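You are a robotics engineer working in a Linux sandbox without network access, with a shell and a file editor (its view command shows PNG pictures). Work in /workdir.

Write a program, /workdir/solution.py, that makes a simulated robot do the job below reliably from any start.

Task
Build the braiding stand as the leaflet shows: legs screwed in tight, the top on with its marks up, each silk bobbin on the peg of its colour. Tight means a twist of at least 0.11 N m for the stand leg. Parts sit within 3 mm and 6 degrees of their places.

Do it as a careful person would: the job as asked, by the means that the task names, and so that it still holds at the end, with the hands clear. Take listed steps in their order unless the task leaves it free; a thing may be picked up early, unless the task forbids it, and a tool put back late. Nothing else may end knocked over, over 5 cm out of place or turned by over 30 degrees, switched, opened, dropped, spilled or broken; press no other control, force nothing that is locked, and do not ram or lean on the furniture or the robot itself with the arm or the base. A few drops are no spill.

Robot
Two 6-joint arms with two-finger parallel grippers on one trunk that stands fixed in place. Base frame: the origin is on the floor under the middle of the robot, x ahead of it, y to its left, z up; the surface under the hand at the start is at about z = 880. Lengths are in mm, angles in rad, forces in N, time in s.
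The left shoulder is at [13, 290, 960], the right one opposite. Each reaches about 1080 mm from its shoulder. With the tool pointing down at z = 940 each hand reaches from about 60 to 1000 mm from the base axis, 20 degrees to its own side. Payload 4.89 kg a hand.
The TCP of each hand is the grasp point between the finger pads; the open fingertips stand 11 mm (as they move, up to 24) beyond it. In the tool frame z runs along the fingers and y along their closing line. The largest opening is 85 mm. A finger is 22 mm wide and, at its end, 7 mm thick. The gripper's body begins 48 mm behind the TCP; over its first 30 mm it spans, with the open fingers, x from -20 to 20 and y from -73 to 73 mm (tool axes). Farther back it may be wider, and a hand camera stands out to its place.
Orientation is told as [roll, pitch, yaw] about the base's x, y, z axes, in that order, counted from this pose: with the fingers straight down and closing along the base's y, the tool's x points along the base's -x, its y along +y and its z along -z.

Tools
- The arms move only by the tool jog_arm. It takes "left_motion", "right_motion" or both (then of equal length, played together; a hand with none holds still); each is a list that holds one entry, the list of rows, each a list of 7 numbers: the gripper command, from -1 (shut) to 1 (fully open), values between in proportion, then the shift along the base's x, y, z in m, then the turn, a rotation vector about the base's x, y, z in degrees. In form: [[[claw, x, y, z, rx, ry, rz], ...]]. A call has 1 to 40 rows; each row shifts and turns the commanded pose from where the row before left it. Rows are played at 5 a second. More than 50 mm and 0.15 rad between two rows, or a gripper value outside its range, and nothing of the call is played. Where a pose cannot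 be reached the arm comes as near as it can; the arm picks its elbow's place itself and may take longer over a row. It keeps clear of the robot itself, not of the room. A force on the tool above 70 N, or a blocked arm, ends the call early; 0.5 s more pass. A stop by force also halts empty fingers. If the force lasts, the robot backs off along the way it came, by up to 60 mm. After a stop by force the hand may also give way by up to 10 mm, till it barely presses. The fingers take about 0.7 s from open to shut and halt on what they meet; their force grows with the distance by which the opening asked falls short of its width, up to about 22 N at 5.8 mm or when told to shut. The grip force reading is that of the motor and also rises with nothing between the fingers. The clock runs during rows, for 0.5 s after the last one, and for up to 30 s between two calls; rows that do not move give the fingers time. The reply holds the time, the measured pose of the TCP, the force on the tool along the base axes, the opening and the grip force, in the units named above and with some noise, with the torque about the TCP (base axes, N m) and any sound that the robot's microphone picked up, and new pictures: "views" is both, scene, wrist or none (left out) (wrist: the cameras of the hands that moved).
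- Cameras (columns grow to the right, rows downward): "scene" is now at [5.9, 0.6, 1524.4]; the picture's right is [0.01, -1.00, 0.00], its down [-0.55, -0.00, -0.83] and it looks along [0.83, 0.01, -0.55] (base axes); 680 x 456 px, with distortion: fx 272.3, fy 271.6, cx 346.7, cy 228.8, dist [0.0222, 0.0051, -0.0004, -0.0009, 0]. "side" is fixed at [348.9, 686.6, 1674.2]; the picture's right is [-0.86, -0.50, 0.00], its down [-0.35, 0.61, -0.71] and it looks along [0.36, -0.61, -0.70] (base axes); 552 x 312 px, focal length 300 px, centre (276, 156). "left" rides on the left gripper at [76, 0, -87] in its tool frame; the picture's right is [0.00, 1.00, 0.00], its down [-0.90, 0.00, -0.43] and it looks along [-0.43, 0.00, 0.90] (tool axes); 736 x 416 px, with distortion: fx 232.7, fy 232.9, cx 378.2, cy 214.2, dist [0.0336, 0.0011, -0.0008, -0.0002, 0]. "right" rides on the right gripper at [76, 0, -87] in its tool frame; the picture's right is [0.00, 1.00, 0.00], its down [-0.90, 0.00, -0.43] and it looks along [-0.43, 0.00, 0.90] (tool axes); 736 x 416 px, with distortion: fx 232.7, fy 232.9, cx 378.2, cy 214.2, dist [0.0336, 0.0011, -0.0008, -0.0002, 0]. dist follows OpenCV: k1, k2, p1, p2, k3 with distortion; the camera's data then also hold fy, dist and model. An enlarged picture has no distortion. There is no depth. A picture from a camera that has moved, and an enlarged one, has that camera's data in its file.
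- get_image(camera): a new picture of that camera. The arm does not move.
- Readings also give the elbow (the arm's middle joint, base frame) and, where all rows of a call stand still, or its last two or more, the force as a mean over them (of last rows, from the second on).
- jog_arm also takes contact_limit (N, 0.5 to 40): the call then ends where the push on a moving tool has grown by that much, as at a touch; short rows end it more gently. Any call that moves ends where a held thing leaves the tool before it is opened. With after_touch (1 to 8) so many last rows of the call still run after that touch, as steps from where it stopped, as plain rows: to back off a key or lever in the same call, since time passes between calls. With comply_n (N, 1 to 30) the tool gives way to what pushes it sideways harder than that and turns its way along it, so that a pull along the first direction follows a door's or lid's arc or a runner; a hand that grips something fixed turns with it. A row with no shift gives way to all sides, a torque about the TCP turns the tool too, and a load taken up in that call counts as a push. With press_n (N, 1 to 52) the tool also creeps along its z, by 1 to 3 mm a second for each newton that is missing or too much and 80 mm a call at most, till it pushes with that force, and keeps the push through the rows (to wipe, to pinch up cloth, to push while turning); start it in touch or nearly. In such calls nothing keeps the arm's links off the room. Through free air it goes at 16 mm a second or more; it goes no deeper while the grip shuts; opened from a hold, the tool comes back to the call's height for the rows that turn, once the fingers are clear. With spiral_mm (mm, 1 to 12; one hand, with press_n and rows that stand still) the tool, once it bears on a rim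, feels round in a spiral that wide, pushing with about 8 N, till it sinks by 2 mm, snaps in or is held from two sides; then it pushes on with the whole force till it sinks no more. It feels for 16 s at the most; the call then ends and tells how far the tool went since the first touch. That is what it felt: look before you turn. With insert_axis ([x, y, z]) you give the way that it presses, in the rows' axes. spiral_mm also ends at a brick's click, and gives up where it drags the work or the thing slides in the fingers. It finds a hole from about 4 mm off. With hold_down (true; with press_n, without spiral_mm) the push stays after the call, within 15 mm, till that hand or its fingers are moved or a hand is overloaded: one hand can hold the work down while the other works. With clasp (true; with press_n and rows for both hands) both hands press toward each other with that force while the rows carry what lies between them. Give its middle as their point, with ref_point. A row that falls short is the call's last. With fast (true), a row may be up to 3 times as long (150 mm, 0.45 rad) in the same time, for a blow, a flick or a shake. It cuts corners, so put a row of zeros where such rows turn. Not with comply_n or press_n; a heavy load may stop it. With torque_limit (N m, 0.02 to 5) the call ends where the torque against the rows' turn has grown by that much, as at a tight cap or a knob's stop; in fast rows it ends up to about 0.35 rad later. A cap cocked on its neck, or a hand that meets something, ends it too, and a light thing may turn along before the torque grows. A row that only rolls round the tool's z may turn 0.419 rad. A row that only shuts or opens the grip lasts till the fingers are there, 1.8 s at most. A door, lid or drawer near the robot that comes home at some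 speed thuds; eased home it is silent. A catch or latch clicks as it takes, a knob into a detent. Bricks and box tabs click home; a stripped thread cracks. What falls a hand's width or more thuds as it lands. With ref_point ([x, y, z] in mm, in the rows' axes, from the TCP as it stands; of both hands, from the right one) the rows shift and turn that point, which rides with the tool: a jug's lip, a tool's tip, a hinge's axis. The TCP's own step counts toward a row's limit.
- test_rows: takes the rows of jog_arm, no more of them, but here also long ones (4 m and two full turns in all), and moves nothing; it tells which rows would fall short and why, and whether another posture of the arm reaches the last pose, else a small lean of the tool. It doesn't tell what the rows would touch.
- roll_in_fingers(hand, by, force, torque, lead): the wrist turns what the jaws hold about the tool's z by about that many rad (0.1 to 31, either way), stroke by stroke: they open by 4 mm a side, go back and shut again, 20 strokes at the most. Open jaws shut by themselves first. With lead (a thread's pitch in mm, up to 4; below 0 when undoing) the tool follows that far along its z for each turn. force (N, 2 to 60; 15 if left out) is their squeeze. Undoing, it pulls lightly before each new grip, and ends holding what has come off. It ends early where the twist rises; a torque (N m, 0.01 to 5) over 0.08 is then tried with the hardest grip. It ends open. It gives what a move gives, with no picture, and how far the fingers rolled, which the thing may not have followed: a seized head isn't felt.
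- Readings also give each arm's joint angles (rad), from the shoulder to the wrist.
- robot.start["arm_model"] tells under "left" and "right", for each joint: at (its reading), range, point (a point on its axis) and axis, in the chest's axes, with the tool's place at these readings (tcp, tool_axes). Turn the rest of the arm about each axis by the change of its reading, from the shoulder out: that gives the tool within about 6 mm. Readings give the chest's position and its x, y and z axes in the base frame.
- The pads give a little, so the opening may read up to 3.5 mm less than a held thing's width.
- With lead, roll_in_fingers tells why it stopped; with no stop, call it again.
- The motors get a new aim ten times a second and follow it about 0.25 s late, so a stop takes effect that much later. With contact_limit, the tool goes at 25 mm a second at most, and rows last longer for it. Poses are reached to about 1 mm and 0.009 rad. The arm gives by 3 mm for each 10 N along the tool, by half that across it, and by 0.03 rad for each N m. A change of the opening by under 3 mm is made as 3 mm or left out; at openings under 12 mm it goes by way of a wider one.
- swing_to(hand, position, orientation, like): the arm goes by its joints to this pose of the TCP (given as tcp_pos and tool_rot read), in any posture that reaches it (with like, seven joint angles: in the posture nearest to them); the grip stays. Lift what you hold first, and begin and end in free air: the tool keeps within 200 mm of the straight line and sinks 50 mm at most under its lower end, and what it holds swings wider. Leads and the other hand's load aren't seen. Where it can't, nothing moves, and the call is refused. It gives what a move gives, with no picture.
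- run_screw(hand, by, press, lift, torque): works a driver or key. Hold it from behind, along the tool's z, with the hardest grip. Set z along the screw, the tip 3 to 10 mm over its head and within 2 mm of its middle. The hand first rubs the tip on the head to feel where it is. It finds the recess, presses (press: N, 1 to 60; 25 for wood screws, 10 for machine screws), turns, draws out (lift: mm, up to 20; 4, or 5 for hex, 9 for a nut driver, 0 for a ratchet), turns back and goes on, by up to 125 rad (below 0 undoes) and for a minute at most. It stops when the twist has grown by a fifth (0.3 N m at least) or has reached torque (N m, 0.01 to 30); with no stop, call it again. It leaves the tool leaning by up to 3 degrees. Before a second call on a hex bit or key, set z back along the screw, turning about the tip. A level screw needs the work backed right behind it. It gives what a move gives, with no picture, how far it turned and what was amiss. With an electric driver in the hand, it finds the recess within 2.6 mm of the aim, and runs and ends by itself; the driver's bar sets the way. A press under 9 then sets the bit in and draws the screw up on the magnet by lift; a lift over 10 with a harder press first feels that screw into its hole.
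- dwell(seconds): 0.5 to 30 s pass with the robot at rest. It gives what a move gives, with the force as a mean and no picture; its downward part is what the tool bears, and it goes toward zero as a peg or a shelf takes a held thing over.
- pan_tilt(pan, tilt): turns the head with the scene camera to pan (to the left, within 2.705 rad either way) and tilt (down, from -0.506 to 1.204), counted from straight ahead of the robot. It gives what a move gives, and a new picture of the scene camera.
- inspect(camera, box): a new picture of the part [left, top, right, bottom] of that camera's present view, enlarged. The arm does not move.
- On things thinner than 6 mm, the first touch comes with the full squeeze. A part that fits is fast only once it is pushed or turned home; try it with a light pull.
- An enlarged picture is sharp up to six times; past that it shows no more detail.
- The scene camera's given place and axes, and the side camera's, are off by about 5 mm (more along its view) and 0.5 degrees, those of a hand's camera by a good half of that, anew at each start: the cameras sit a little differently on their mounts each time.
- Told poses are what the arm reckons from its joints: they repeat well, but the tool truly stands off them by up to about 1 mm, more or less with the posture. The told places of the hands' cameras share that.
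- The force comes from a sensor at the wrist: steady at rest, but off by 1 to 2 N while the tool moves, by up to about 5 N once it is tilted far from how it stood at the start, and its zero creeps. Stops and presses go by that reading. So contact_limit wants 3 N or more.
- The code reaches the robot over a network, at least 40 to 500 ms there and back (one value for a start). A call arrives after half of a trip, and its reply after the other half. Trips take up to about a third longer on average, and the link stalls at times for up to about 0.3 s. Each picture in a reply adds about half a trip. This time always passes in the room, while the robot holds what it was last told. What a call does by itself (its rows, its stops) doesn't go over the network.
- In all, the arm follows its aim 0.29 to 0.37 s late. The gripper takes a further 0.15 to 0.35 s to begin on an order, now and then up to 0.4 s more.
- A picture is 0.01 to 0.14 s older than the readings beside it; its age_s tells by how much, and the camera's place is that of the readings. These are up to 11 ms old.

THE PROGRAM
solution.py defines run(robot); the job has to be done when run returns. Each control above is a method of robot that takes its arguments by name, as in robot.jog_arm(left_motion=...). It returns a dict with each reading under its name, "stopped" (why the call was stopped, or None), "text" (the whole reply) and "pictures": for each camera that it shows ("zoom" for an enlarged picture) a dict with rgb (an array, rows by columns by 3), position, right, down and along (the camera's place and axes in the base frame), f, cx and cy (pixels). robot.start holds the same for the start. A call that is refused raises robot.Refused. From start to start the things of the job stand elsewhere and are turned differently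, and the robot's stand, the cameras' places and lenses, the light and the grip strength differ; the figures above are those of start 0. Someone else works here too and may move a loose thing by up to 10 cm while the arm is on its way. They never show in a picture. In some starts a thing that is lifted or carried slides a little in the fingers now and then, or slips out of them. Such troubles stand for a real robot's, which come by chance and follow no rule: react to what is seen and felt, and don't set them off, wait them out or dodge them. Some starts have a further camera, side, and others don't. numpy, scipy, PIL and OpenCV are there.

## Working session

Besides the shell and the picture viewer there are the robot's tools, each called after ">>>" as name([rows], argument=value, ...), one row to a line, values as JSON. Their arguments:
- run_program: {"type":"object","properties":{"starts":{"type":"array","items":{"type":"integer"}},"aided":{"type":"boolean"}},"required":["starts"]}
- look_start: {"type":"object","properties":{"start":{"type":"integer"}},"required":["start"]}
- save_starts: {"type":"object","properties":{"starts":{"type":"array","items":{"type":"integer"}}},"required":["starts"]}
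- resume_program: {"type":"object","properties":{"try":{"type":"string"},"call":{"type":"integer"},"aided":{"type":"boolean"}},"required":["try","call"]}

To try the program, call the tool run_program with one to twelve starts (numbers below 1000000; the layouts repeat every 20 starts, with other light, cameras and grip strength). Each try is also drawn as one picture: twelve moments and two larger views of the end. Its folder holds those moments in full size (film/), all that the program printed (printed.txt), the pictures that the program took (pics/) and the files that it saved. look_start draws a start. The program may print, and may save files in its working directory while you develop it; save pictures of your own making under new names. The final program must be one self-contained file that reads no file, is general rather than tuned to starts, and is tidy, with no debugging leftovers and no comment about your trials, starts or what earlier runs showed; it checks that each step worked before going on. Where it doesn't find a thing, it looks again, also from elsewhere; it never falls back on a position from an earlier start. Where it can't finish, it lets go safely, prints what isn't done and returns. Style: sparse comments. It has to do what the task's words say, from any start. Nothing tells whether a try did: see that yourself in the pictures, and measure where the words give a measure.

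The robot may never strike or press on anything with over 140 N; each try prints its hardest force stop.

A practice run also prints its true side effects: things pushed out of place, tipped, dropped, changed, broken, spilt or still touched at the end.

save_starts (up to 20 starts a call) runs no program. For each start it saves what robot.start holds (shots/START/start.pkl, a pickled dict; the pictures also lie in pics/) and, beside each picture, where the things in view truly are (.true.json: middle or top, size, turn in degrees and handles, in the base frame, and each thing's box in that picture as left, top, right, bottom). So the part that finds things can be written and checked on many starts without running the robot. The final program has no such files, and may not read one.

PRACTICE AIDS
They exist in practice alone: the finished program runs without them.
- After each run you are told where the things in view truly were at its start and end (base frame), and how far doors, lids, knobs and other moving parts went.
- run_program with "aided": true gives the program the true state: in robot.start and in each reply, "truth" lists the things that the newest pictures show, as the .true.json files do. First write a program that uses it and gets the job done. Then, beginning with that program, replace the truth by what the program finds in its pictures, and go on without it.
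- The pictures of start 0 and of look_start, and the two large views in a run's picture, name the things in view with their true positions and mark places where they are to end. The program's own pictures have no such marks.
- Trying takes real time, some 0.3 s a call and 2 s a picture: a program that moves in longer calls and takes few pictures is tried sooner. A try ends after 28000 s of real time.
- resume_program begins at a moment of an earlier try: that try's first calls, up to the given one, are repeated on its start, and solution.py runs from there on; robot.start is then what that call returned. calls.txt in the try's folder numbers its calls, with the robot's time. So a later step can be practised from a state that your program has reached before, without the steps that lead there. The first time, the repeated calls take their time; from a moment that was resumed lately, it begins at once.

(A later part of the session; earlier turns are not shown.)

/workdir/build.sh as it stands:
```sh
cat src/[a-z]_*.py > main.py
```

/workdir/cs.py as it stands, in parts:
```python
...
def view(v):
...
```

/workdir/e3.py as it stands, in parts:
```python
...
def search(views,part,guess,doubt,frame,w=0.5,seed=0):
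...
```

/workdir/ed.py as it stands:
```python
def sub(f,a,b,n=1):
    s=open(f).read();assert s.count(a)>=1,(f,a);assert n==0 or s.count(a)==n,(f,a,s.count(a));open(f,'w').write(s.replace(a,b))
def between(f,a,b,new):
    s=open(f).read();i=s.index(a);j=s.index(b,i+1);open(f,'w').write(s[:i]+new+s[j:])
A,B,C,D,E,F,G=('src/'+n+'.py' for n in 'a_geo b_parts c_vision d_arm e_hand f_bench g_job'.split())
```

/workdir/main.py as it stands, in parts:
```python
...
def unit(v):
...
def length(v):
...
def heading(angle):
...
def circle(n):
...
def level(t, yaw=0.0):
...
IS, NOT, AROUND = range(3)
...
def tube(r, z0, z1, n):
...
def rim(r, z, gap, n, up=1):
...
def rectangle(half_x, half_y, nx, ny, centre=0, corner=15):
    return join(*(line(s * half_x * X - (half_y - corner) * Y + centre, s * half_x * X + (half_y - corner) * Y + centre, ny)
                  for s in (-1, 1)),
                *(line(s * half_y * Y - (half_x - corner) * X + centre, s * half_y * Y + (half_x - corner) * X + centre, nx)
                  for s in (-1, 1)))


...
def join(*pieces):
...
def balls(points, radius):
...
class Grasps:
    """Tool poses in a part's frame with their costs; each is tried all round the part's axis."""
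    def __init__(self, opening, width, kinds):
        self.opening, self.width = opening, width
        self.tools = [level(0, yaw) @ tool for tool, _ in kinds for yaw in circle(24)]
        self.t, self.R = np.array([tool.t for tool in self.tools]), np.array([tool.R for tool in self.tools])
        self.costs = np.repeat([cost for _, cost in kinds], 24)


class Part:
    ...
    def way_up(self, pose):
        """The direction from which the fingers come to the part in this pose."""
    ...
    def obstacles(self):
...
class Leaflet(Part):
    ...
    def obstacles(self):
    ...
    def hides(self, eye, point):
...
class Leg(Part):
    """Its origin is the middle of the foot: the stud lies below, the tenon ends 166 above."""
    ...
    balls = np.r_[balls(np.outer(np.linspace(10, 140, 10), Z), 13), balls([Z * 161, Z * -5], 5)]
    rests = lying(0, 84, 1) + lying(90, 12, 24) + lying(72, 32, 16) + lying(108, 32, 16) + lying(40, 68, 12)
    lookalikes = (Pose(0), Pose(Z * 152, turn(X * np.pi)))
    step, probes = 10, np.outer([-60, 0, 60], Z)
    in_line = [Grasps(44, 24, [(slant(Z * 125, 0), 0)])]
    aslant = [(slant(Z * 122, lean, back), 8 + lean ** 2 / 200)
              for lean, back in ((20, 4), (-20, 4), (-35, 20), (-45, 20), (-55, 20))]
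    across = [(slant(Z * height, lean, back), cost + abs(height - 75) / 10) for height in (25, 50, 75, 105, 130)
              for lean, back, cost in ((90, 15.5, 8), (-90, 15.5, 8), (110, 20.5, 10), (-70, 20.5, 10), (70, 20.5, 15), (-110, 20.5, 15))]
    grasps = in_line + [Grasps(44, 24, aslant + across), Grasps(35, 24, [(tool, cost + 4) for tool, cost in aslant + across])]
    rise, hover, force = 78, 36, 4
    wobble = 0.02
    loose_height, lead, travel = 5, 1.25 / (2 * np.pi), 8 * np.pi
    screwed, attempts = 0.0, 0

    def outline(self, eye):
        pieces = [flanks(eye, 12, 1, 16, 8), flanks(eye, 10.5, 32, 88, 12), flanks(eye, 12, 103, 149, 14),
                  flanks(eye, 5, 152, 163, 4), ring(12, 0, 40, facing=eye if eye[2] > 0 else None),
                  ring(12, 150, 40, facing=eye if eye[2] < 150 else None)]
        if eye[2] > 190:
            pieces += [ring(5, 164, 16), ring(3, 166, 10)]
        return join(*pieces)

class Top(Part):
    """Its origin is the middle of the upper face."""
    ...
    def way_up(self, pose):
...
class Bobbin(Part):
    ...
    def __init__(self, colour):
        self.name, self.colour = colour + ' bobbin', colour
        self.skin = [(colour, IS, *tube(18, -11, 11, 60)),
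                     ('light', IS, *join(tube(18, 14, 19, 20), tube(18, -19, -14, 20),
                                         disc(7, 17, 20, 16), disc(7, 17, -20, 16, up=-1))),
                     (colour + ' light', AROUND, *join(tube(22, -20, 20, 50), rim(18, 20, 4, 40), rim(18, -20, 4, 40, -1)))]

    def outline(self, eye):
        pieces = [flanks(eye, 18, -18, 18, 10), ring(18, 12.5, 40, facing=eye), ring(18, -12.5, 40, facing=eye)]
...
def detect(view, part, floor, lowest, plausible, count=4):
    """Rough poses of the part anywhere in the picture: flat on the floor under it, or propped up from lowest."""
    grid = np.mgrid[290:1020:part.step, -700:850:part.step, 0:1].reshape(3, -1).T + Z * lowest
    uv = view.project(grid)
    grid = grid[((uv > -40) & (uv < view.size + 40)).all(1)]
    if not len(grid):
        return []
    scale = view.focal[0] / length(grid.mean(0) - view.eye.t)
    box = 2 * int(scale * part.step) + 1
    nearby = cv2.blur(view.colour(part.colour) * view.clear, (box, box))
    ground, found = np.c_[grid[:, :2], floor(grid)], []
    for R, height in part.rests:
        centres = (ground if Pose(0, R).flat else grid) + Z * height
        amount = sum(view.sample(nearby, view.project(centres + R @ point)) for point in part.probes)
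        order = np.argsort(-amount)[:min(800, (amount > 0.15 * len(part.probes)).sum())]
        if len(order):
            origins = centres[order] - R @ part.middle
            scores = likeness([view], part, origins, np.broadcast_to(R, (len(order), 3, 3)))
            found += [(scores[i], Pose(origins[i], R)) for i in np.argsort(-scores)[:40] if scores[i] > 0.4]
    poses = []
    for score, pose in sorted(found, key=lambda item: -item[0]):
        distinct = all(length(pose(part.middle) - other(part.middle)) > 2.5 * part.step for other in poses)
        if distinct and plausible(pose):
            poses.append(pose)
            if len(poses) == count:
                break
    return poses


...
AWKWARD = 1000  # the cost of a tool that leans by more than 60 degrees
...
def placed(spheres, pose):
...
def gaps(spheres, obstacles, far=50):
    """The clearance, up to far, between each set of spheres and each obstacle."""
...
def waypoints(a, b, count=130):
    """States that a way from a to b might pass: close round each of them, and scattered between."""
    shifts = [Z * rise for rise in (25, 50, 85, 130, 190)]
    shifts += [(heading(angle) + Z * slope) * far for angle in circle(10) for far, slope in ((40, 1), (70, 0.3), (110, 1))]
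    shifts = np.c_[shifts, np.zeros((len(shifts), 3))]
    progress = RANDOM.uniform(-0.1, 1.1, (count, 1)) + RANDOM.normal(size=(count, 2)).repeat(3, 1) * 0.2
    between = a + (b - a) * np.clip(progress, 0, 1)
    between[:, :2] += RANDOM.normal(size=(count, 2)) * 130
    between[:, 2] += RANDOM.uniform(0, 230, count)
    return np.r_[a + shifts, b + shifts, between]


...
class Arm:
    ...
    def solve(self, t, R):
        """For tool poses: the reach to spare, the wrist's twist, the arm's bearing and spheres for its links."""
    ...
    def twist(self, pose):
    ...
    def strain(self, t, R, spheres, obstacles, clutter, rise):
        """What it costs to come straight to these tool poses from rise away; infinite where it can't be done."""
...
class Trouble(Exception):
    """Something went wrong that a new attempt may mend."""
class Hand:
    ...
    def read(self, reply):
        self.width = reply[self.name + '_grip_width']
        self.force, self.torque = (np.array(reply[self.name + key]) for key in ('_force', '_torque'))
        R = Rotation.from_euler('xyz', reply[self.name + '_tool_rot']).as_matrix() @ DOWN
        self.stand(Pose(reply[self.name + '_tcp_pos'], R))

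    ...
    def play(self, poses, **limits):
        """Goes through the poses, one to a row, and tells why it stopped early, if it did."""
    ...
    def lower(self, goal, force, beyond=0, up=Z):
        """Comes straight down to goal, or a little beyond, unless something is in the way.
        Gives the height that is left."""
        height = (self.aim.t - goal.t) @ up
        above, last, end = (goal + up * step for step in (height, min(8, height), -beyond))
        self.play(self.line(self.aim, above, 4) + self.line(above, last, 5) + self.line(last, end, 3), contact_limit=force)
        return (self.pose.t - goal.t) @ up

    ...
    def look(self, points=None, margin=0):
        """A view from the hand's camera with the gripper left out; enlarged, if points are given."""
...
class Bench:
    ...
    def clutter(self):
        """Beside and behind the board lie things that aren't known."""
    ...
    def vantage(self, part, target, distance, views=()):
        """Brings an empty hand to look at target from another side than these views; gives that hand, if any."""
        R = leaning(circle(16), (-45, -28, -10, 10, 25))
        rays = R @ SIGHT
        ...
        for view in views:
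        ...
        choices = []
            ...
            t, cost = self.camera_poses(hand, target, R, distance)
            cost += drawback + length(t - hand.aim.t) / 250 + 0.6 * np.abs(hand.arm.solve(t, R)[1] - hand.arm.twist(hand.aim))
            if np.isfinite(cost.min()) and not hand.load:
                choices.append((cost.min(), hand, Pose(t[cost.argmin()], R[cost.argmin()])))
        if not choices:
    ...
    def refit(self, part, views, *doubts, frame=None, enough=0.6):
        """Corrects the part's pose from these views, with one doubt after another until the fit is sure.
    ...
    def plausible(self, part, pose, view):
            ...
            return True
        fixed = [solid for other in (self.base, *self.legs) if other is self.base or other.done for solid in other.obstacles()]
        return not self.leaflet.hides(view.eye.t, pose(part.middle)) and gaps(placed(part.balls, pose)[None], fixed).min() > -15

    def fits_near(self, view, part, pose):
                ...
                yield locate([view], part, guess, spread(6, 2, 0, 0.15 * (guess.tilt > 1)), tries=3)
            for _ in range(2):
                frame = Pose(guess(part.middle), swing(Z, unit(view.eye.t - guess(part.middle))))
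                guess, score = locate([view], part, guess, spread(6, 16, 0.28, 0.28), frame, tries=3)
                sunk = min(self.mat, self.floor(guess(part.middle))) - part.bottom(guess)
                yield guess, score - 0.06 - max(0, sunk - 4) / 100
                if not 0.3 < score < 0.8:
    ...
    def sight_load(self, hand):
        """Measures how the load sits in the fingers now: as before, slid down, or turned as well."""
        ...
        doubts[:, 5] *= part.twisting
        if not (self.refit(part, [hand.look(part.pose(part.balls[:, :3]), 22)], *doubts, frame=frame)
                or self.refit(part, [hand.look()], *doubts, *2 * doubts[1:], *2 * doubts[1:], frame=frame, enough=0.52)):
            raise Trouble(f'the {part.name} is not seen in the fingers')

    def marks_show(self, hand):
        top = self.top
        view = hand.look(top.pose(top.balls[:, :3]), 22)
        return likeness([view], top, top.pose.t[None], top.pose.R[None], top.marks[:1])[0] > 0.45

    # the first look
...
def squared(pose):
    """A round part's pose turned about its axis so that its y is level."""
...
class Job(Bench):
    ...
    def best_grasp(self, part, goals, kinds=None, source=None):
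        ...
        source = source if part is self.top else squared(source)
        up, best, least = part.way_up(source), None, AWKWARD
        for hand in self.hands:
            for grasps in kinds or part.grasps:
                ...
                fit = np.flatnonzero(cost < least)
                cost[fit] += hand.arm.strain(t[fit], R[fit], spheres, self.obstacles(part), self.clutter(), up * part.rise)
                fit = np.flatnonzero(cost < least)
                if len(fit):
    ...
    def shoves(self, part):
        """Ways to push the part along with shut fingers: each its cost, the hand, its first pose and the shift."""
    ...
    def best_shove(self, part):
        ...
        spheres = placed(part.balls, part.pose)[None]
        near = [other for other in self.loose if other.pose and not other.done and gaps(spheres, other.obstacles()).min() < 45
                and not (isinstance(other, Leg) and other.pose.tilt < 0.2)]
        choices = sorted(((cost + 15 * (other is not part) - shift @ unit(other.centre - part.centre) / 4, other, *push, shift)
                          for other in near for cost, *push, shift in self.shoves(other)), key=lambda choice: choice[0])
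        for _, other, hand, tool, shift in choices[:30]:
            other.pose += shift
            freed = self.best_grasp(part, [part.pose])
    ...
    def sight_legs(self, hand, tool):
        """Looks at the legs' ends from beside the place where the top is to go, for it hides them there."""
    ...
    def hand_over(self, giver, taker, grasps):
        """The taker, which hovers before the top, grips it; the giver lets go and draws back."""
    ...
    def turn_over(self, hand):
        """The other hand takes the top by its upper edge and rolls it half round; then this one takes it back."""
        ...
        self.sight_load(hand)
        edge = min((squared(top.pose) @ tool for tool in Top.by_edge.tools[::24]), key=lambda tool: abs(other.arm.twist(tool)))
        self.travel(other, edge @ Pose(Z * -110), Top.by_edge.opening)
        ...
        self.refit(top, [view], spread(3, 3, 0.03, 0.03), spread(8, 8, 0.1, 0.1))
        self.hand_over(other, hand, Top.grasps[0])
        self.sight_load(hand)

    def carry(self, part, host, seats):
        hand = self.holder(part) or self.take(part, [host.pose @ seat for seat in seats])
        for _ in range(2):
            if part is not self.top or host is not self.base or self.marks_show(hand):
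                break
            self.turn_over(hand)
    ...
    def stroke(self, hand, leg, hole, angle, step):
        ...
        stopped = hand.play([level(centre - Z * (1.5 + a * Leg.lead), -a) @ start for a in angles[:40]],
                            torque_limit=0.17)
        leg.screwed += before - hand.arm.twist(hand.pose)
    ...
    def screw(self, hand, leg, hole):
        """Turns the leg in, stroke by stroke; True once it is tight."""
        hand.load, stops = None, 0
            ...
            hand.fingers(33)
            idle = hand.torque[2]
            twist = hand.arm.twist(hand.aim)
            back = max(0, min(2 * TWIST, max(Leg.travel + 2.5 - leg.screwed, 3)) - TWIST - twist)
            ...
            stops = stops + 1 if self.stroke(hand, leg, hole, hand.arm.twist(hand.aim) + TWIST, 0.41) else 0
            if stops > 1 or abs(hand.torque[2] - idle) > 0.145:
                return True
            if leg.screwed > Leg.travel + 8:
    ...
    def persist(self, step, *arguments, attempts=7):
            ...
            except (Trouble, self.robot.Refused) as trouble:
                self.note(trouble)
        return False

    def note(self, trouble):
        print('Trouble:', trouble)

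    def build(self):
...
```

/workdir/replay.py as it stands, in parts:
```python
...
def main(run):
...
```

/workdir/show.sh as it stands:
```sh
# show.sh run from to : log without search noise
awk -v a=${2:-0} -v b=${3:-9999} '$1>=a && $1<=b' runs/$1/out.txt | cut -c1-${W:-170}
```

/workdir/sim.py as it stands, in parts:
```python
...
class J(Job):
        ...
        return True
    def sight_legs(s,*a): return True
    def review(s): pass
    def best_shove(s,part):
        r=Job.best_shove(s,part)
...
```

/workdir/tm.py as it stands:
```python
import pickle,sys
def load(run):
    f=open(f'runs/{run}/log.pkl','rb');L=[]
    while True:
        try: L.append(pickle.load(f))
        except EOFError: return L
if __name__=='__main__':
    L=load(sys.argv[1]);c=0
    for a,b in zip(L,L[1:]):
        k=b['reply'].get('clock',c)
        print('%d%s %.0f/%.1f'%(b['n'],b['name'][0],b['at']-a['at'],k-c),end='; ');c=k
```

```bash
cd /workdir; sh show.sh 015_start149 28 50 | cut -c1-175; for r in 140 145 153; do grep -A1 'MARKS_SHOW\|  grip' runs/015_start$r/out.txt | grep 'grip \[' | awk '{printf "%s ", $0}' | sed 's/  */ /g' | cut -c1-420; echo; grep 'locate top' runs/015_start$r/out.txt | tail -12 | awk '{printf "%s/%s ", $5,$(NF-2)}'; echo; done
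```

```text
  28   74.4       locate top 0.93 moved 0.8 [582.1 349.1 943.8] tilt 0.8 yaw 30.1 ERR [1.1 1.1 0.8] (tilt 0 yaw 120.0)
  28   74.4    grip [-1.03 47.    7.09] [ 0. -0. -1.]
  28   74.4   MARKS_SHOW left
  29   74.4    marks True
  29   74.4   TURN_OVER left
  30   79.0     jog l 14 [ 469.2   -0.5 1230.5] q-1.71 F [-1.7  2.1 -1.7] Tz 0.24 w 54.4  
  30   79.0   SIGHT_LOAD left
  31   79.0       locate top 0.89 moved 0.0 [ 510.   -27.6 1219.1] tilt 44.8 yaw -31.4 ERR [2.  1.4 0.1] (tilt 45 yaw 48.0)
  31   79.0    grip [-1.01 46.99  7.08] [ 0. -0. -1.]
  32   82.2     jog r 10 [ 466.5 -141.8 1340.5] q0.41 F [ 1.2  0.  -2.4] Tz 0.16 w 44.5  
  32   82.2   HAND_OVER left right
  33   88.0     jog r 25 [ 494.2  -70.  1262.7] q0.65 F [ 1.6  0.4 -1.8] Tz 0.18 w 44.5  
  34   89.7     jog r 2 [ 494.2  -69.9 1262.8] q0.65 F [ 1.4 -0.4 -1.6] Tz 0.2 w 18.0  
  35   91.3     jog l 2 [ 469.6   -0.1 1230.2] q-1.71 F [-1.3  1.7  0.3] Tz 0.16 w 72.8  
  36   93.3     jog l 6 [ 497.1   72.4 1308.3] q-1.91 F [-1.   2.4 -0.2] Tz 0.19 w 72.8  
  37   97.3     jog r 16 [ 494.2  -69.5 1262.3] q-0.92 F [ 1.6  0.3 -1.9] Tz 0.18 w 18.0  
  38  101.2     jog r 16 [ 494.6  -69.  1262.7] q-2.48 F [ 1.4  0.5 -1.7] Tz 0.14 w 18.0  
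  39  101.2       locate top 0.87 moved 3.1 [ 511.8  -26.4 1219.1] tilt 44.7 yaw 171.3 ERR [1.8 1.6 0.1] (tilt 135 yaw 91.0)
  39  101.2   HAND_OVER right left
  40  107.5     jog l 25 [ 470.5   -0.7 1228.6] q-1.71 F [-1.3  2.1  0.6] Tz 0.2 w 72.4  
  41  109.9     jog l 2 [ 470.4   -1.2 1229.5] q-1.72 F [-2.3  0.3  1.3] Tz 0.01 w 54.4  
  42  111.7     jog r 2 [ 493.8  -69.6 1262.8] q-2.48 F [ 1.7  0.6 -1.7] Tz 0.17 w 44.5  
  43  113.6     jog r 6 [ 467.3 -143.  1339.8] q-2.72 F [ 1.5  0.9 -2.2] Tz 0.13 w 44.5  
  43  113.6   SIGHT_LOAD left
  44  113.6       locate top 0.90 moved 0.9 [ 512.   -26.  1217.7] tilt 44.7 yaw 172.4 ERR [ 2.   1.  -0.3] (tilt 135 yaw 94.0)
  44  113.6    grip [ 0.55 46.95  5.11] [ 0.  0. -1.]
  44  113.6   MARKS_SHOW left
  45  113.6    marks False
  45  113.6   SET_DOWN left board
  46  120.0     jog r 24 [ 330.5 -521.8 1201. ] q-0.84 F [ 0.6  0.  -0.6] Tz 0.01 w 44.5  
  47  123.7     jog l 10 [ 498.3 -160.4  957.1] q-1.66 F [-0.9  0.  -0.1] Tz -0.01 w 54.4  
  47  123.7   SIGHT_LOAD left
  48  123.7       locate top 0.93 moved 0.0 [ 531.5 -194.9  943. ] tilt 1.3 yaw 150.1 ERR [1.5 0.1 1. ] (tilt 180 yaw 60.0)
  48  123.7    grip [ 0.59 46.97  5.12] [ 0.  0. -1.]
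  49  127.8     jog l 13 [ 498.3 -161.7  915.9] q-1.66 F [ 0.2 -0.9 -0.3] Tz -0.02 w 54.4 stopped in row 13 (left hand): the force on the tool changed by as much as was a
  49  127.8   LET_GO left top
  50  130.2     jog l 2 [ 498.3 -162.7  915. ] q-1.66 F [-0.1  0.2 -0.5] Tz -0.02 w 72.8  
 28 74.0 grip [ 0.37 46.91 6.01] [ 0. 0. -1.] 31 79.0 grip [ 0.32 46.89 5.99] [-0. 0. -1.] 44 115.4 grip [-1.4 46.75 5.8 ] [ 0.01 0. -1. ] 48 125.7 grip [-1.37 46.73 5.72] [ 0.01 0. -1. ] 59 150.9 grip [ -1.2 -46.91 7.05] [-0. -0. -1.] 62 155.1 grip [ -1.17 -46.87 7.04] [-0. -0. -1.] 75 191.2 grip [ 0.95 -46.95 4.87] [ 0. -0. -1.] 79 201.2 grip [ 0.93 -46.97 4.9 ] [ 0. -0. -1.] 

0.92/0 0.88/45 0.86/135 0.87/135 0.93/179 0.81/180 0.90/180 0.90/180 0.89/135 0.90/45 0.87/45 0.90/0 
 28 78.6 grip [ 1.95 47.17 6.48] [-0.01 -0. -1. ] 31 83.5 grip [ 1.94 47.22 6.53] [-0.01 -0. -1. ] 44 120.7 grip [-0.11 47.2 6.02] [-0. -0. -1.] 48 131.2 grip [-0.07 47.25 6.06] [-0. -0. -1.] 59 156.7 grip [ 1.41 -46.9 8. ] [ 0. -0. -1.] 62 161.2 grip [ 1.41 -46.89 7.96] [ 0. -0. -1.] 75 198.4 grip [ -0.12 -46.9 5.53] [ 0. -0. -1.] 79 208.5 grip [ -0.11 -46.93 5.57] [ 0. -0. -1.] 

0.90/45 0.87/135 0.89/135 0.92/180 0.79/180 0.94/180 0.91/180 0.92/180 0.89/135 0.90/45 0.82/45 0.91/0 
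 28 75.7 grip [ 1.57 46.78 6.94] [-0. 0. -1.] 31 81.1 grip [ 1.83 46.81 7.33] [ 0. 0. -1.] 44 116.0 grip [ 0.03 46.78 5.94] [ 0.01 0. -1. ] 48 126.1 grip [ 0. 46.75 5.97] [ 0.01 0. -1. ] 59 149.4 grip [ 0.67 -46.88 5.47] [ 0. 0. -1.] 62 153.5 grip [ 0.36 -46.75 11.24] [ 0. -0.01 -1. ] 75 188.8 grip [ -0.19 -46.71 6.66] [ 0.01 0. -1. ] 79 199.4 grip [ -0.22 -46.7 6.7 ] [ 0.01 0. -1. ] 

0.89/0 0.90/45 0.88/135 0.90/135 0.91/180 0.80/180 0.93/180 0.91/180 0.88/135 0.87/45 0.84/45 0.92/0 
```

View /workdir/runs/015_start149/film.png

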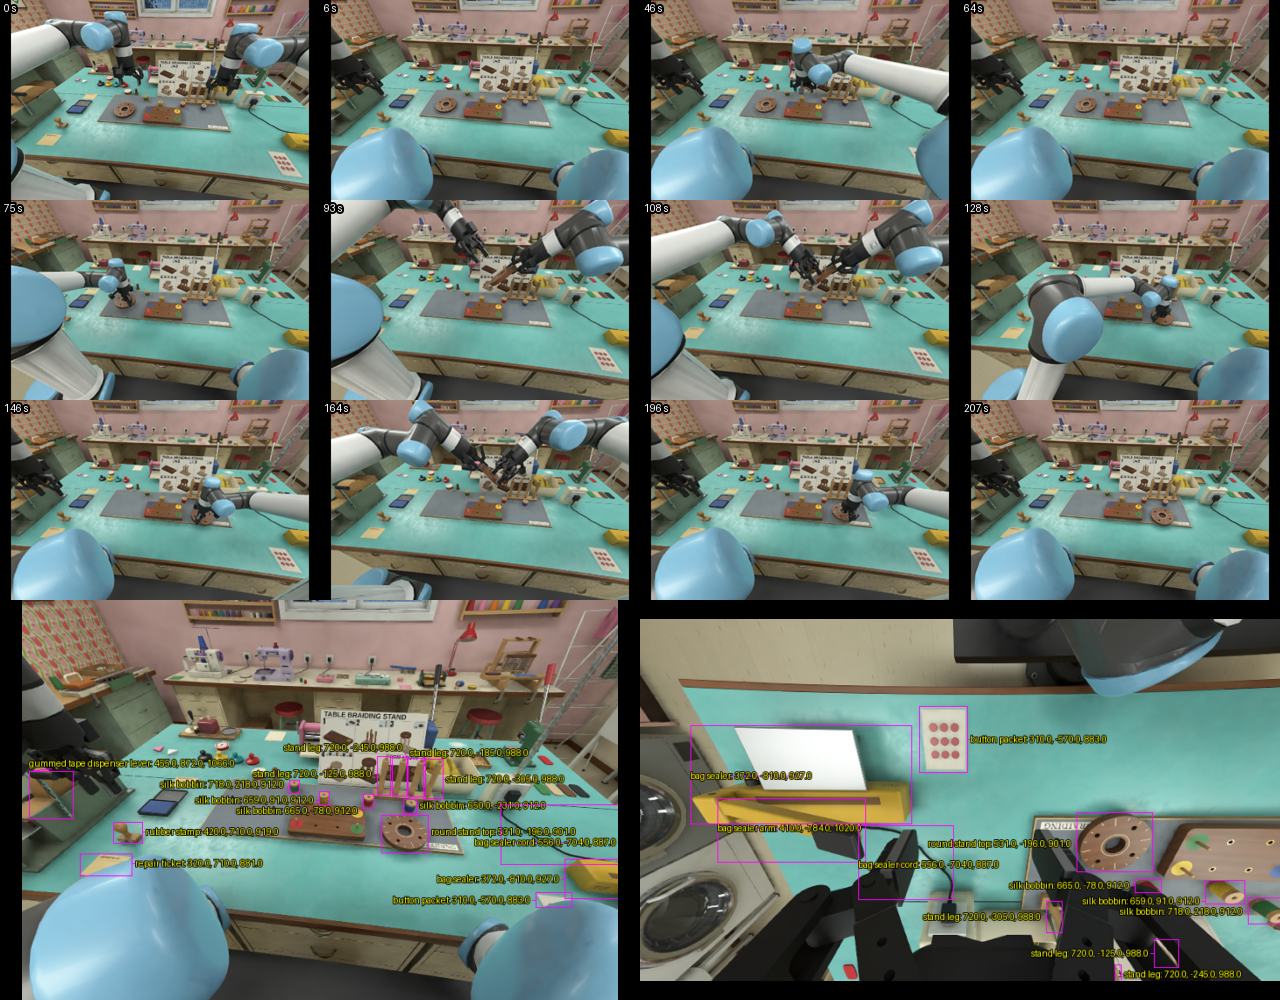

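```bash
cd /workdir && cat > tq.py <<'EOF'
# final twist of every screwing (reading at the stop minus the reading with open fingers), and sounds
import sys,glob,numpy as np,re,collections
from tm import load
vals=[];sounds=collections.Counter()
for pat in sys.argv[1:]:
  for run in sorted(glob.glob('runs/'+pat+'*')):
    run=run[5:];L=[l for l in load(run) if l['name']=='jog_arm' and 'refused' not in l['reply']];idle=0;out=[]
    for a,b,c in zip(L,L[1:],L[2:]+[None]):
        k=next(k for k in a['kw'] if k.endswith('_motion'));h=k[:-7];r=a['reply']
        for line in r['text'].split('\n'):
            if re.search('sound|crack|click|thud|heard',line): sounds[re.sub(r'[\d.]+','#',line)[:90]]+=1
        if 31<r[h+'_grip_width']<35: idle=r[h+'_torque'][2]
        if 'torque_limit' in a['kw'] and k in b['kw'] and b['reply'][h+'_grip_width']>40:
            out.append((round(abs(r[h+'_torque'][2]-idle),2),bool(r['stopped'])))
    vals+=out
    if any(v<0.14 for v,_ in out): print(run,out)
v=np.array([v for v,_ in vals]);print(len(v),np.percentile(v,[0,5,50,95,100]),sum(s for _,s in vals));print(sounds)
EOF
python3 tq.py 011 012 013 014
```

```text
011_start1 [(0.19, True), (0.1, True), (0.18, True), (0.17, True)]
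012_start100 [(0.13, True), (0.19, True), (0.21, True), (0.18, True)]
014_start132 [(0.21, True), (0.16, True), (0.13, True), (0.17, True)]
184 [0.1  0.15 0.19 0.21 0.22] 184
Counter({'heard: thud': 33})
```

```bash
cd /workdir && for r in 011_start1 012_start100 014_start132; do echo $r; grep -B7 'LET_GO .* leg' runs/$r/out.txt | grep -B6 -A1 'Tz -0.\(0[5-9]\|1[0-4]\) w 2.*stopped' | cut -c1-200 | head -40; done
```

```text
011_start1
  51  128.5     jog r 2 [ 590.7  101.7 1041. ] q-0.06 F [-0.3  0.6  0.4] Tz 0.0 w 23.2  
  52  129.9     jog r 29 [ 590.6  101.6 1040.9] q0.00 F [0.  0.1 0.6] Tz -0.19 w 23.2 stopped in row 4 (right hand): the torque grew by the amount asked; the commanded pose is  
  52  129.9   LET_GO right leg
--
  82  201.5     jog r 16 [ 516.9  101.3 1041.9] q-2.96 F [ 0.3  0.7 -0.1] Tz -0.02 w 32.9  
  83  203.3     jog r 2 [ 516.7  101.6 1042.1] q-2.96 F [-0.8  1.2  0.6] Tz 0.0 w 23.2  
  84  209.9     jog r 40 [ 516.3  101.8 1041.2] q1.42 F [0.  0.  0.8] Tz -0.14 w 23.2 stopped in row 28 (right hand): the torque grew by the amount asked; the commanded pose is 
  85  211.5     jog r 2 [ 516.3  101.8 1041.2] q1.41 F [0.4 0.2 0.5] Tz 0.03 w 33.1  
--
 160  381.7     jog r 16 [ 517.5   28.4 1044.1] q-2.96 F [-0.3 -0.1  0.4] Tz 0.01 w 33.1  
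 161  383.5     jog r 2 [ 517.5   28.1 1044.3] q-2.96 F [ 0.7 -1.1  1. ] Tz 0.02 w 24.0  
 162  387.5     jog r 16 [ 517.4   28.2 1043.1] q2.94 F [ 0.2 -0.8  5.1] Tz 0.04 w 24.0  
 163  389.6     jog r 2 [ 517.4   28.2 1043.1] q2.94 F [ 0.1 -0.1  0.6] Tz 0.01 w 32.4  
 164  393.8     jog r 16 [ 517.6   28.1 1042.4] q-2.96 F [0.3 0.4 0.8] Tz 0.03 w 32.4  
 165  395.6     jog r 2 [ 517.5   28.  1042.4] q-2.96 F [ 0.5 -0.7  1.2] Tz 0.01 w 24.0  
 166  401.9     jog r 39 [ 516.8   28.1 1041.6] q1.44 F [-0.9 -0.6  1.2] Tz -0.14 w 24.0 stopped in row 26 (right hand): the torque grew by the amount asked; the commanded pose is 
 166  401.9   LET_GO right leg
012_start100
  76  177.5     jog r 16 [ 639.2   52.2 1042.9] q-2.95 F [-0.7  0.4  0. ] Tz 0.01 w 33.3  
  77  179.4     jog r 2 [ 639.2   52.2 1043.1] q-2.95 F [-0.3  0.   0.1] Tz 0.0 w 24.1  
  78  183.4     jog r 16 [ 639.2   52.  1041.7] q2.95 F [-0.8 -0.5  4.6] Tz 0.06 w 24.1  
  79  185.8     jog r 2 [ 639.1   52.1 1041.8] q2.95 F [-0.3  0.1  0.1] Tz 0.03 w 33.7  
  80  189.8     jog r 16 [ 639.2   52.3 1041.4] q-2.95 F [-0.1  0.1 -0.3] Tz 0.01 w 33.7  
  81  191.4     jog r 2 [ 639.2   52.3 1041.5] q-2.95 F [ 0.1  0.1 -0.3] Tz 0.01 w 24.1  
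  82  197.8     jog r 40 [ 639.8   51.5 1040.6] q1.38 F [ 1.  -0.9  0.6] Tz -0.12 w 23.7 stopped in row 28 (right hand): the torque grew by the amount asked; the commanded pose is 
  82  197.8   LET_GO right leg
014_start132
 171  370.8     jog l 15 [ 572.8  -27.4 1091.9] q0.76 F [-1.1  1.9 -0.5] Tz -0.16 w 24.0  
 171  370.8   SIGHT_LOAD left
 172  370.8       locate leg 0.85 moved 0.6 [ 587.7  -24.2 1035.3] tilt 0.0 yaw 14.6 ERR [-0.3 -0.2 -0.7] (tilt 0 yaw -47.0)
 172  370.8    grip [100.86   0.24  90.4 ] [-0.82 -0.01 -0.58]
 173  370.8   SIGHT_BASE
 173  370.8       locate base 0.74 moved 2.0 [550.4  15.1 917.1] tilt 0.0 yaw -0.5 ERR [-0.6  1.1  0.1] (tilt 0 yaw -90.0)
 174  374.6     jog l 11 [ 572.4  -25.7 1055.2] q0.77 F [-0.8  1.3  1.3] Tz -0.14 w 24.0 stopped in row 11 (left hand): the force on the tool changed by as much as was asked; the  
 174  374.6   LET_GO left leg
--
 192  418.9     jog l 16 [ 587.7  -22.2 1043.6] q2.96 F [ 0.  -0.1  0.2] Tz 0.01 w 33.7  
 193  420.6     jog l 2 [ 587.7  -22.1 1043.7] q2.96 F [0.5 0.5 0.2] Tz 0.03 w 23.1  
 194  424.6     jog l 16 [ 587.7  -22.4 1042.5] q-2.94 F [-0.2  0.6  4.1] Tz 0.05 w 23.1  
 195  426.4     jog l 2 [ 587.7  -22.4 1042.5] q-2.94 F [-0.1  0.  -0.1] Tz 0.03 w 33.2  
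 196  430.3     jog l 16 [ 587.7  -22.5 1041.8] q2.96 F [-0.2  0.   0.1] Tz 0.0 w 33.2  
 197  431.8     jog l 2 [ 587.6  -22.4 1042.1] q2.96 F [0.2 0.1 0.3] Tz 0.02 w 23.5  
 198  437.9     jog l 40 [ 587.7  -22.6 1041.1] q-1.35 F [0.4 0.3 0.3] Tz -0.13 w 23.5 stopped in row 28 (left hand): the torque grew by the amount asked; the commanded pose is  
 198  437.9   LET_GO left leg
```

```bash
cd /workdir && cat > p5.py <<'EOF'
from ed import *
sub(G,"            idle = hand.torque[2]\n","")
sub(G,"            if stops > 1 or abs(hand.torque[2] - idle) > 0.145:\n","            if stops == 2:\n")
sub(G,'"""Turns the leg in, stroke by stroke; True once it is tight."""','"""Turns the leg in, stroke by stroke; True once two strokes in a row have met the tightening torque."""')
sub(G,"torque_limit=0.17)","torque_limit=Leg.torque)")
sub(B,"    screwed, attempts = 0.0, 0\n","    torque = 0.17  # N m, with a margin over the 0.11 that count as tight\n    screwed, attempts = 0.0, 0\n")
sub(E,"        self.force, self.torque = (np.array(reply[self.name + key]) for key in ('_force', '_torque'))\n","")
sub(B,"""        self.tools = [level(0, yaw) @ tool for tool, _ in kinds for yaw in circle(24)]
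""","""        self.kinds = [tool for tool, _ in kinds]
        self.tools = [level(0, yaw) @ tool for tool in self.kinds for yaw in circle(24)]
""")
sub(G,"Top.by_edge.tools[::24])","Top.by_edge.kinds)")
sub(G,"""        self.hand_over(other, hand, Top.grasps[0])
        self.sight_load(hand)
""",'''        self.hand_over(other, hand, Top.grasps[0])

    def face_up(self, hand):
        if not self.marks_show(hand):
            self.turn_over(hand)
            if not self.marks_show(hand):
                raise Trouble('the marks are seen on neither face of the top')
''')
sub(G,"""        for _ in range(2):
            if part is not self.top or host is not self.base or self.marks_show(hand):
                break
            self.turn_over(hand)
""","""        if part is self.top and host is self.base:
            self.face_up(hand)
""")
sub(F,"""    def marks_show(self, hand):
        top = self.top
""",'''    def marks_show(self, hand):
        """Whether the held top has its marked face toward the hand."""
        self.sight_load(hand)
        top = self.top
''')
EOF
python3 p5.py && sh build.sh && grep -n "\.force\b\|\.torque\b" main.py; awk 'length>120{print FILENAME":"FNR": "length}' src/*.py; python3 - <<'EOF'
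import ast,collections,re
src=open('/workdir/main.py').read();t=ast.parse(src)
defs=[n.name for n in ast.walk(t) if isinstance(n,(ast.FunctionDef,ast.ClassDef))]
names=[n.id for n in ast.walk(t) if isinstance(n,ast.Name) and isinstance(n.ctx,ast.Store)]+[n.attr for n in ast.walk(t) if isinstance(n,ast.Attribute) and isinstance(n.ctx,ast.Store)]
used={n.id for n in ast.walk(t) if isinstance(n,ast.Name) and isinstance(n.ctx,ast.Load)}|{n.attr for n in ast.walk(t) if isinstance(n,ast.Attribute) and isinstance(n.ctx,ast.Load)}
print('unused',sorted(set(defs+names)-used))
for f in ast.walk(t):
    if isinstance(f,ast.FunctionDef):
        st={n.id for n in ast.walk(f) if isinstance(n,ast.Name) and isinstance(n.ctx,ast.Store)}|{a.arg for a in f.args.args}
        ld={n.id for n in ast.walk(f) if isinstance(n,ast.Name) and isinstance(n.ctx,ast.Load)}
        if st-ld-{'_','self'}: print(f.name,st-ld-{'_','self'})
EOF
```

```text
1507:            if abs(hand.lower(tool, part.force, 3)) < 2.5 or host is self.board:
1522:            if attempt == 2 or hand.lower(hand.aim + -Z * risen, part.force) > 2.5:
1612:                            torque_limit=Leg.torque)
src/b_parts.py:64: 124
src/b_parts.py:66: 124
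src/b_parts.py:233: 138
src/b_parts.py:234: 126
src/b_parts.py:300: 124
src/d_arm.py:70: 123
src/e_hand.py:75: 123
src/f_bench.py:100: 126
src/f_bench.py:151: 127
src/f_bench.py:152: 128
src/f_bench.py:267: 121
src/g_job.py:56: 123
src/g_job.py:124: 126
src/g_job.py:126: 127
src/g_job.py:275: 121
unused ['_', '__add__', '__call__', '__init__', '__matmul__', 'run']
detect {'score'}
way_up {'pose'}
covers {'point'}
outline {'eye'}
outline {'eye'}
```

```bash
cd /workdir && cat > p6.py <<'EOF'
from ed import *
sub(B,"""    return join(*(line(s * half_x * X - (half_y - corner) * Y + centre, s * half_x * X + (half_y - corner) * Y + centre, ny)
                  for s in (-1, 1)),
                *(line(s * half_y * Y - (half_x - corner) * X + centre, s * half_y * Y + (half_x - corner) * X + centre, nx)
                  for s in (-1, 1)))
""","""    sides = [(s * half_x * X, (half_y - corner) * Y, ny) for s in (-1, 1)]
    sides += [(s * half_y * Y, (half_x - corner) * X, nx) for s in (-1, 1)]
    return join(*(line(centre + middle - half, centre + middle + half, n) for middle, half, n in sides))
""")
sub(B,"""              for lean, back, cost in ((90, 15.5, 8), (-90, 15.5, 8), (110, 20.5, 10), (-70, 20.5, 10), (70, 20.5, 15), (-110, 20.5, 15))]
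    grasps = in_line + [Grasps(44, 24, aslant + across), Grasps(35, 24, [(tool, cost + 4) for tool, cost in aslant + across])]
""","""              for lean, back, cost in ((90, 15.5, 8), (110, 20.5, 10), (70, 20.5, 15),
                                       (-90, 15.5, 8), (-70, 20.5, 10), (-110, 20.5, 15))]
    grasps = in_line + [Grasps(44, 24, aslant + across),
                        Grasps(35, 24, [(tool, cost + 4) for tool, cost in aslant + across])]
""")
sub(B,"""                     (colour + ' light', AROUND, *join(tube(22, -20, 20, 50), rim(18, 20, 4, 40), rim(18, -20, 4, 40, -1)))]
""","""                     (colour + ' light', AROUND, *join(tube(22, -20, 20, 50),
                                                       rim(18, 20, 4, 40), rim(18, -20, 4, 40, -1)))]
""")
sub(D,"""    shifts += [(heading(angle) + Z * slope) * far for angle in circle(10) for far, slope in ((40, 1), (70, 0.3), (110, 1))]
""","""    shifts += [(heading(angle) + Z * slope) * far for angle in circle(10)
               for far, slope in ((40, 1), (70, 0.3), (110, 1))]
""")
sub(E,"""        self.play(self.line(self.aim, above, 4) + self.line(above, last, 5) + self.line(last, end, 3), contact_limit=force)
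""","""        poses = self.line(self.aim, above, 4) + self.line(above, last, 5) + self.line(last, end, 3)
        self.play(poses, contact_limit=force)
""")
sub(F,"""            cost += drawback + length(t - hand.aim.t) / 250 + 0.6 * np.abs(hand.arm.solve(t, R)[1] - hand.arm.twist(hand.aim))
""","""            cost += drawback + length(t - hand.aim.t) / 250
            cost += 0.6 * np.abs(hand.arm.solve(t, R)[1] - hand.arm.twist(hand.aim))
""")
sub(F,"""        fixed = [solid for other in (self.base, *self.legs) if other is self.base or other.done for solid in other.obstacles()]
        return not self.leaflet.hides(view.eye.t, pose(part.middle)) and gaps(placed(part.balls, pose)[None], fixed).min() > -15
""","""        fixed = self.base.obstacles() + [solid for leg in self.legs if leg.done for solid in leg.obstacles()]
        hidden = self.leaflet.hides(view.eye.t, pose(part.middle))
        return not hidden and gaps(placed(part.balls, pose)[None], fixed).min() > -15
""")
sub(F,"""        if not (self.refit(part, [hand.look(part.pose(part.balls[:, :3]), 22)], *doubts, frame=frame)
                or self.refit(part, [hand.look()], *doubts, *2 * doubts[1:], *2 * doubts[1:], frame=frame, enough=0.52)):
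""","""        wider = [*doubts, *2 * doubts[1:], *2 * doubts[1:]]
        if not (self.refit(part, [hand.look(part.pose(part.balls[:, :3]), 22)], *doubts, frame=frame)
                or self.refit(part, [hand.look()], *wider, frame=frame, enough=0.52)):
""")
sub(G,"""                cost[fit] += hand.arm.strain(t[fit], R[fit], spheres, self.obstacles(part), self.clutter(), up * part.rise)
""","""                cost[fit] += hand.arm.strain(t[fit], R[fit], spheres, obstacles, self.clutter(), up * part.rise)
""")
sub(G,"        up, best, least = part.way_up(source), None, AWKWARD\n","        up, obstacles, best, least = part.way_up(source), self.obstacles(part), None, AWKWARD\n")
sub(G,"""        near = [other for other in self.loose if other.pose and not other.done and gaps(spheres, other.obstacles()).min() < 45
                and not (isinstance(other, Leg) and other.pose.tilt < 0.2)]
        choices = sorted(((cost + 15 * (other is not part) - shift @ unit(other.centre - part.centre) / 4, other, *push, shift)
                          for other in near for cost, *push, shift in self.shoves(other)), key=lambda choice: choice[0])
""","""        near = [other for other in self.loose if other.pose and not other.done
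                and gaps(spheres, other.obstacles()).min() < 45 and not (other in self.legs and other.pose.tilt < 0.2)]
        choices = [(cost + 15 * (other is not part) - shift @ unit(other.centre - part.centre) / 4, other, *push, shift)
                   for other in near for cost, *push, shift in self.shoves(other)]
        choices.sort(key=lambda choice: choice[0])
""")
sub(G,"""        edge = min((squared(top.pose) @ tool for tool in Top.by_edge.kinds), key=lambda tool: abs(other.arm.twist(tool)))
""","""        edges = [squared(top.pose) @ tool for tool in Top.by_edge.kinds]
        edge = min(edges, key=lambda tool: abs(other.arm.twist(tool)))
""")
sub(C,"    for score, pose in sorted(found, key=lambda item: -item[0]):","    for _, pose in sorted(found, key=lambda item: -item[0]):")
sub(G,"""                self.note(trouble)
        return False

    def note(self, trouble):
        print('Trouble:', trouble)
""","""                self.note(trouble)
        return False

    def note(self, trouble):
        print('Trouble:', trouble)
""")
sub('sim.py',"    def sight_legs(s,*a): return True\n","    def sight_legs(s,*a): return True\n    def marks_show(s,*a): return True\n")
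EOF
python3 p6.py && sh build.sh && awk 'length>120{print FILENAME":"FNR": "length}' src/*.py; python3 sim.py 0 2 16 | cut -c1-200; python3 s4.py 2>&1 | grep -v '^  ' | cut -c1-150 | head -3; python3 sim3.py 2>&1 | tail -3 | cut -c1-200; wc -l main.py
```

```text
0 Lr0/44>0 Lr0/44>0 Lr0/44>0 Lr0/44>0 Tl0/72>0 Yr21/54>21 Gl21/54>22 Bl45/54>45 Rr21/54>21  1459 8s
2 Ll20/44>20 Ll0/44Lr0/44>0 Lr0/44>0 Lr0/44>0 Tl0/72>0 Yl21/54>21 Gl21/54>21 Bl21/54>21 Rl0/54>board Rl35/54>54  1505 8s
16 Lr0/44>0 Lr0/44>0 Lr0/44>0 Lr0/44>0 Tl0/72>0 Rl21/54>21 Bl33/54>32 Gl45/54>45 Yl0/54>board Yl45/54>44  1493 18s
grip [-0.  46.5  5.5] [-0.  0. -1.]
0 Lr0/44>0 Lr0/44>0 Lr0/44>0 Lr0/44>0 Tl0/72>0 Yr21/54>21 Gl21/54>21 Bl45/54>44 Rr21/54>21  1577 8s
grip [-0.  46.5  5.5] [ 0.  0. -1.]
s s s s s s s s s s s l[ 615  361 1142] l[ 494  317 1154] l[ 717  370 1160] l[ 511  631 1154] l[ 715  631 1160] l[ 474   34 1154] l[ 723  108 1160] r[ 473 -124 1153] r[ 722 -198 1160] r[ 536 -364 1130
the blue bobbin is nowhere to be seen
s s s s s s s s s s s r[ 619  -91 1148] r[ 697 -137 1153] r[ 619   90 1129] r[ 394 -157 1153] r[ 389   90 1153] r[ 654 -365 1129] r[ 426 -394 1153] l[ 723  378 1160] l[ 494  317 1154] l[ 717  640 1160
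1785 main.py
```

```bash
cd /workdir && sh build.sh && cp main.py solution.py && cp -r src src_016 && grep -c "truth\|open(\|pickle" solution.py; md5sum solution.py
```

```text
0
491c67cfb72d86665d99c485c7b2f9fc  solution.py
```

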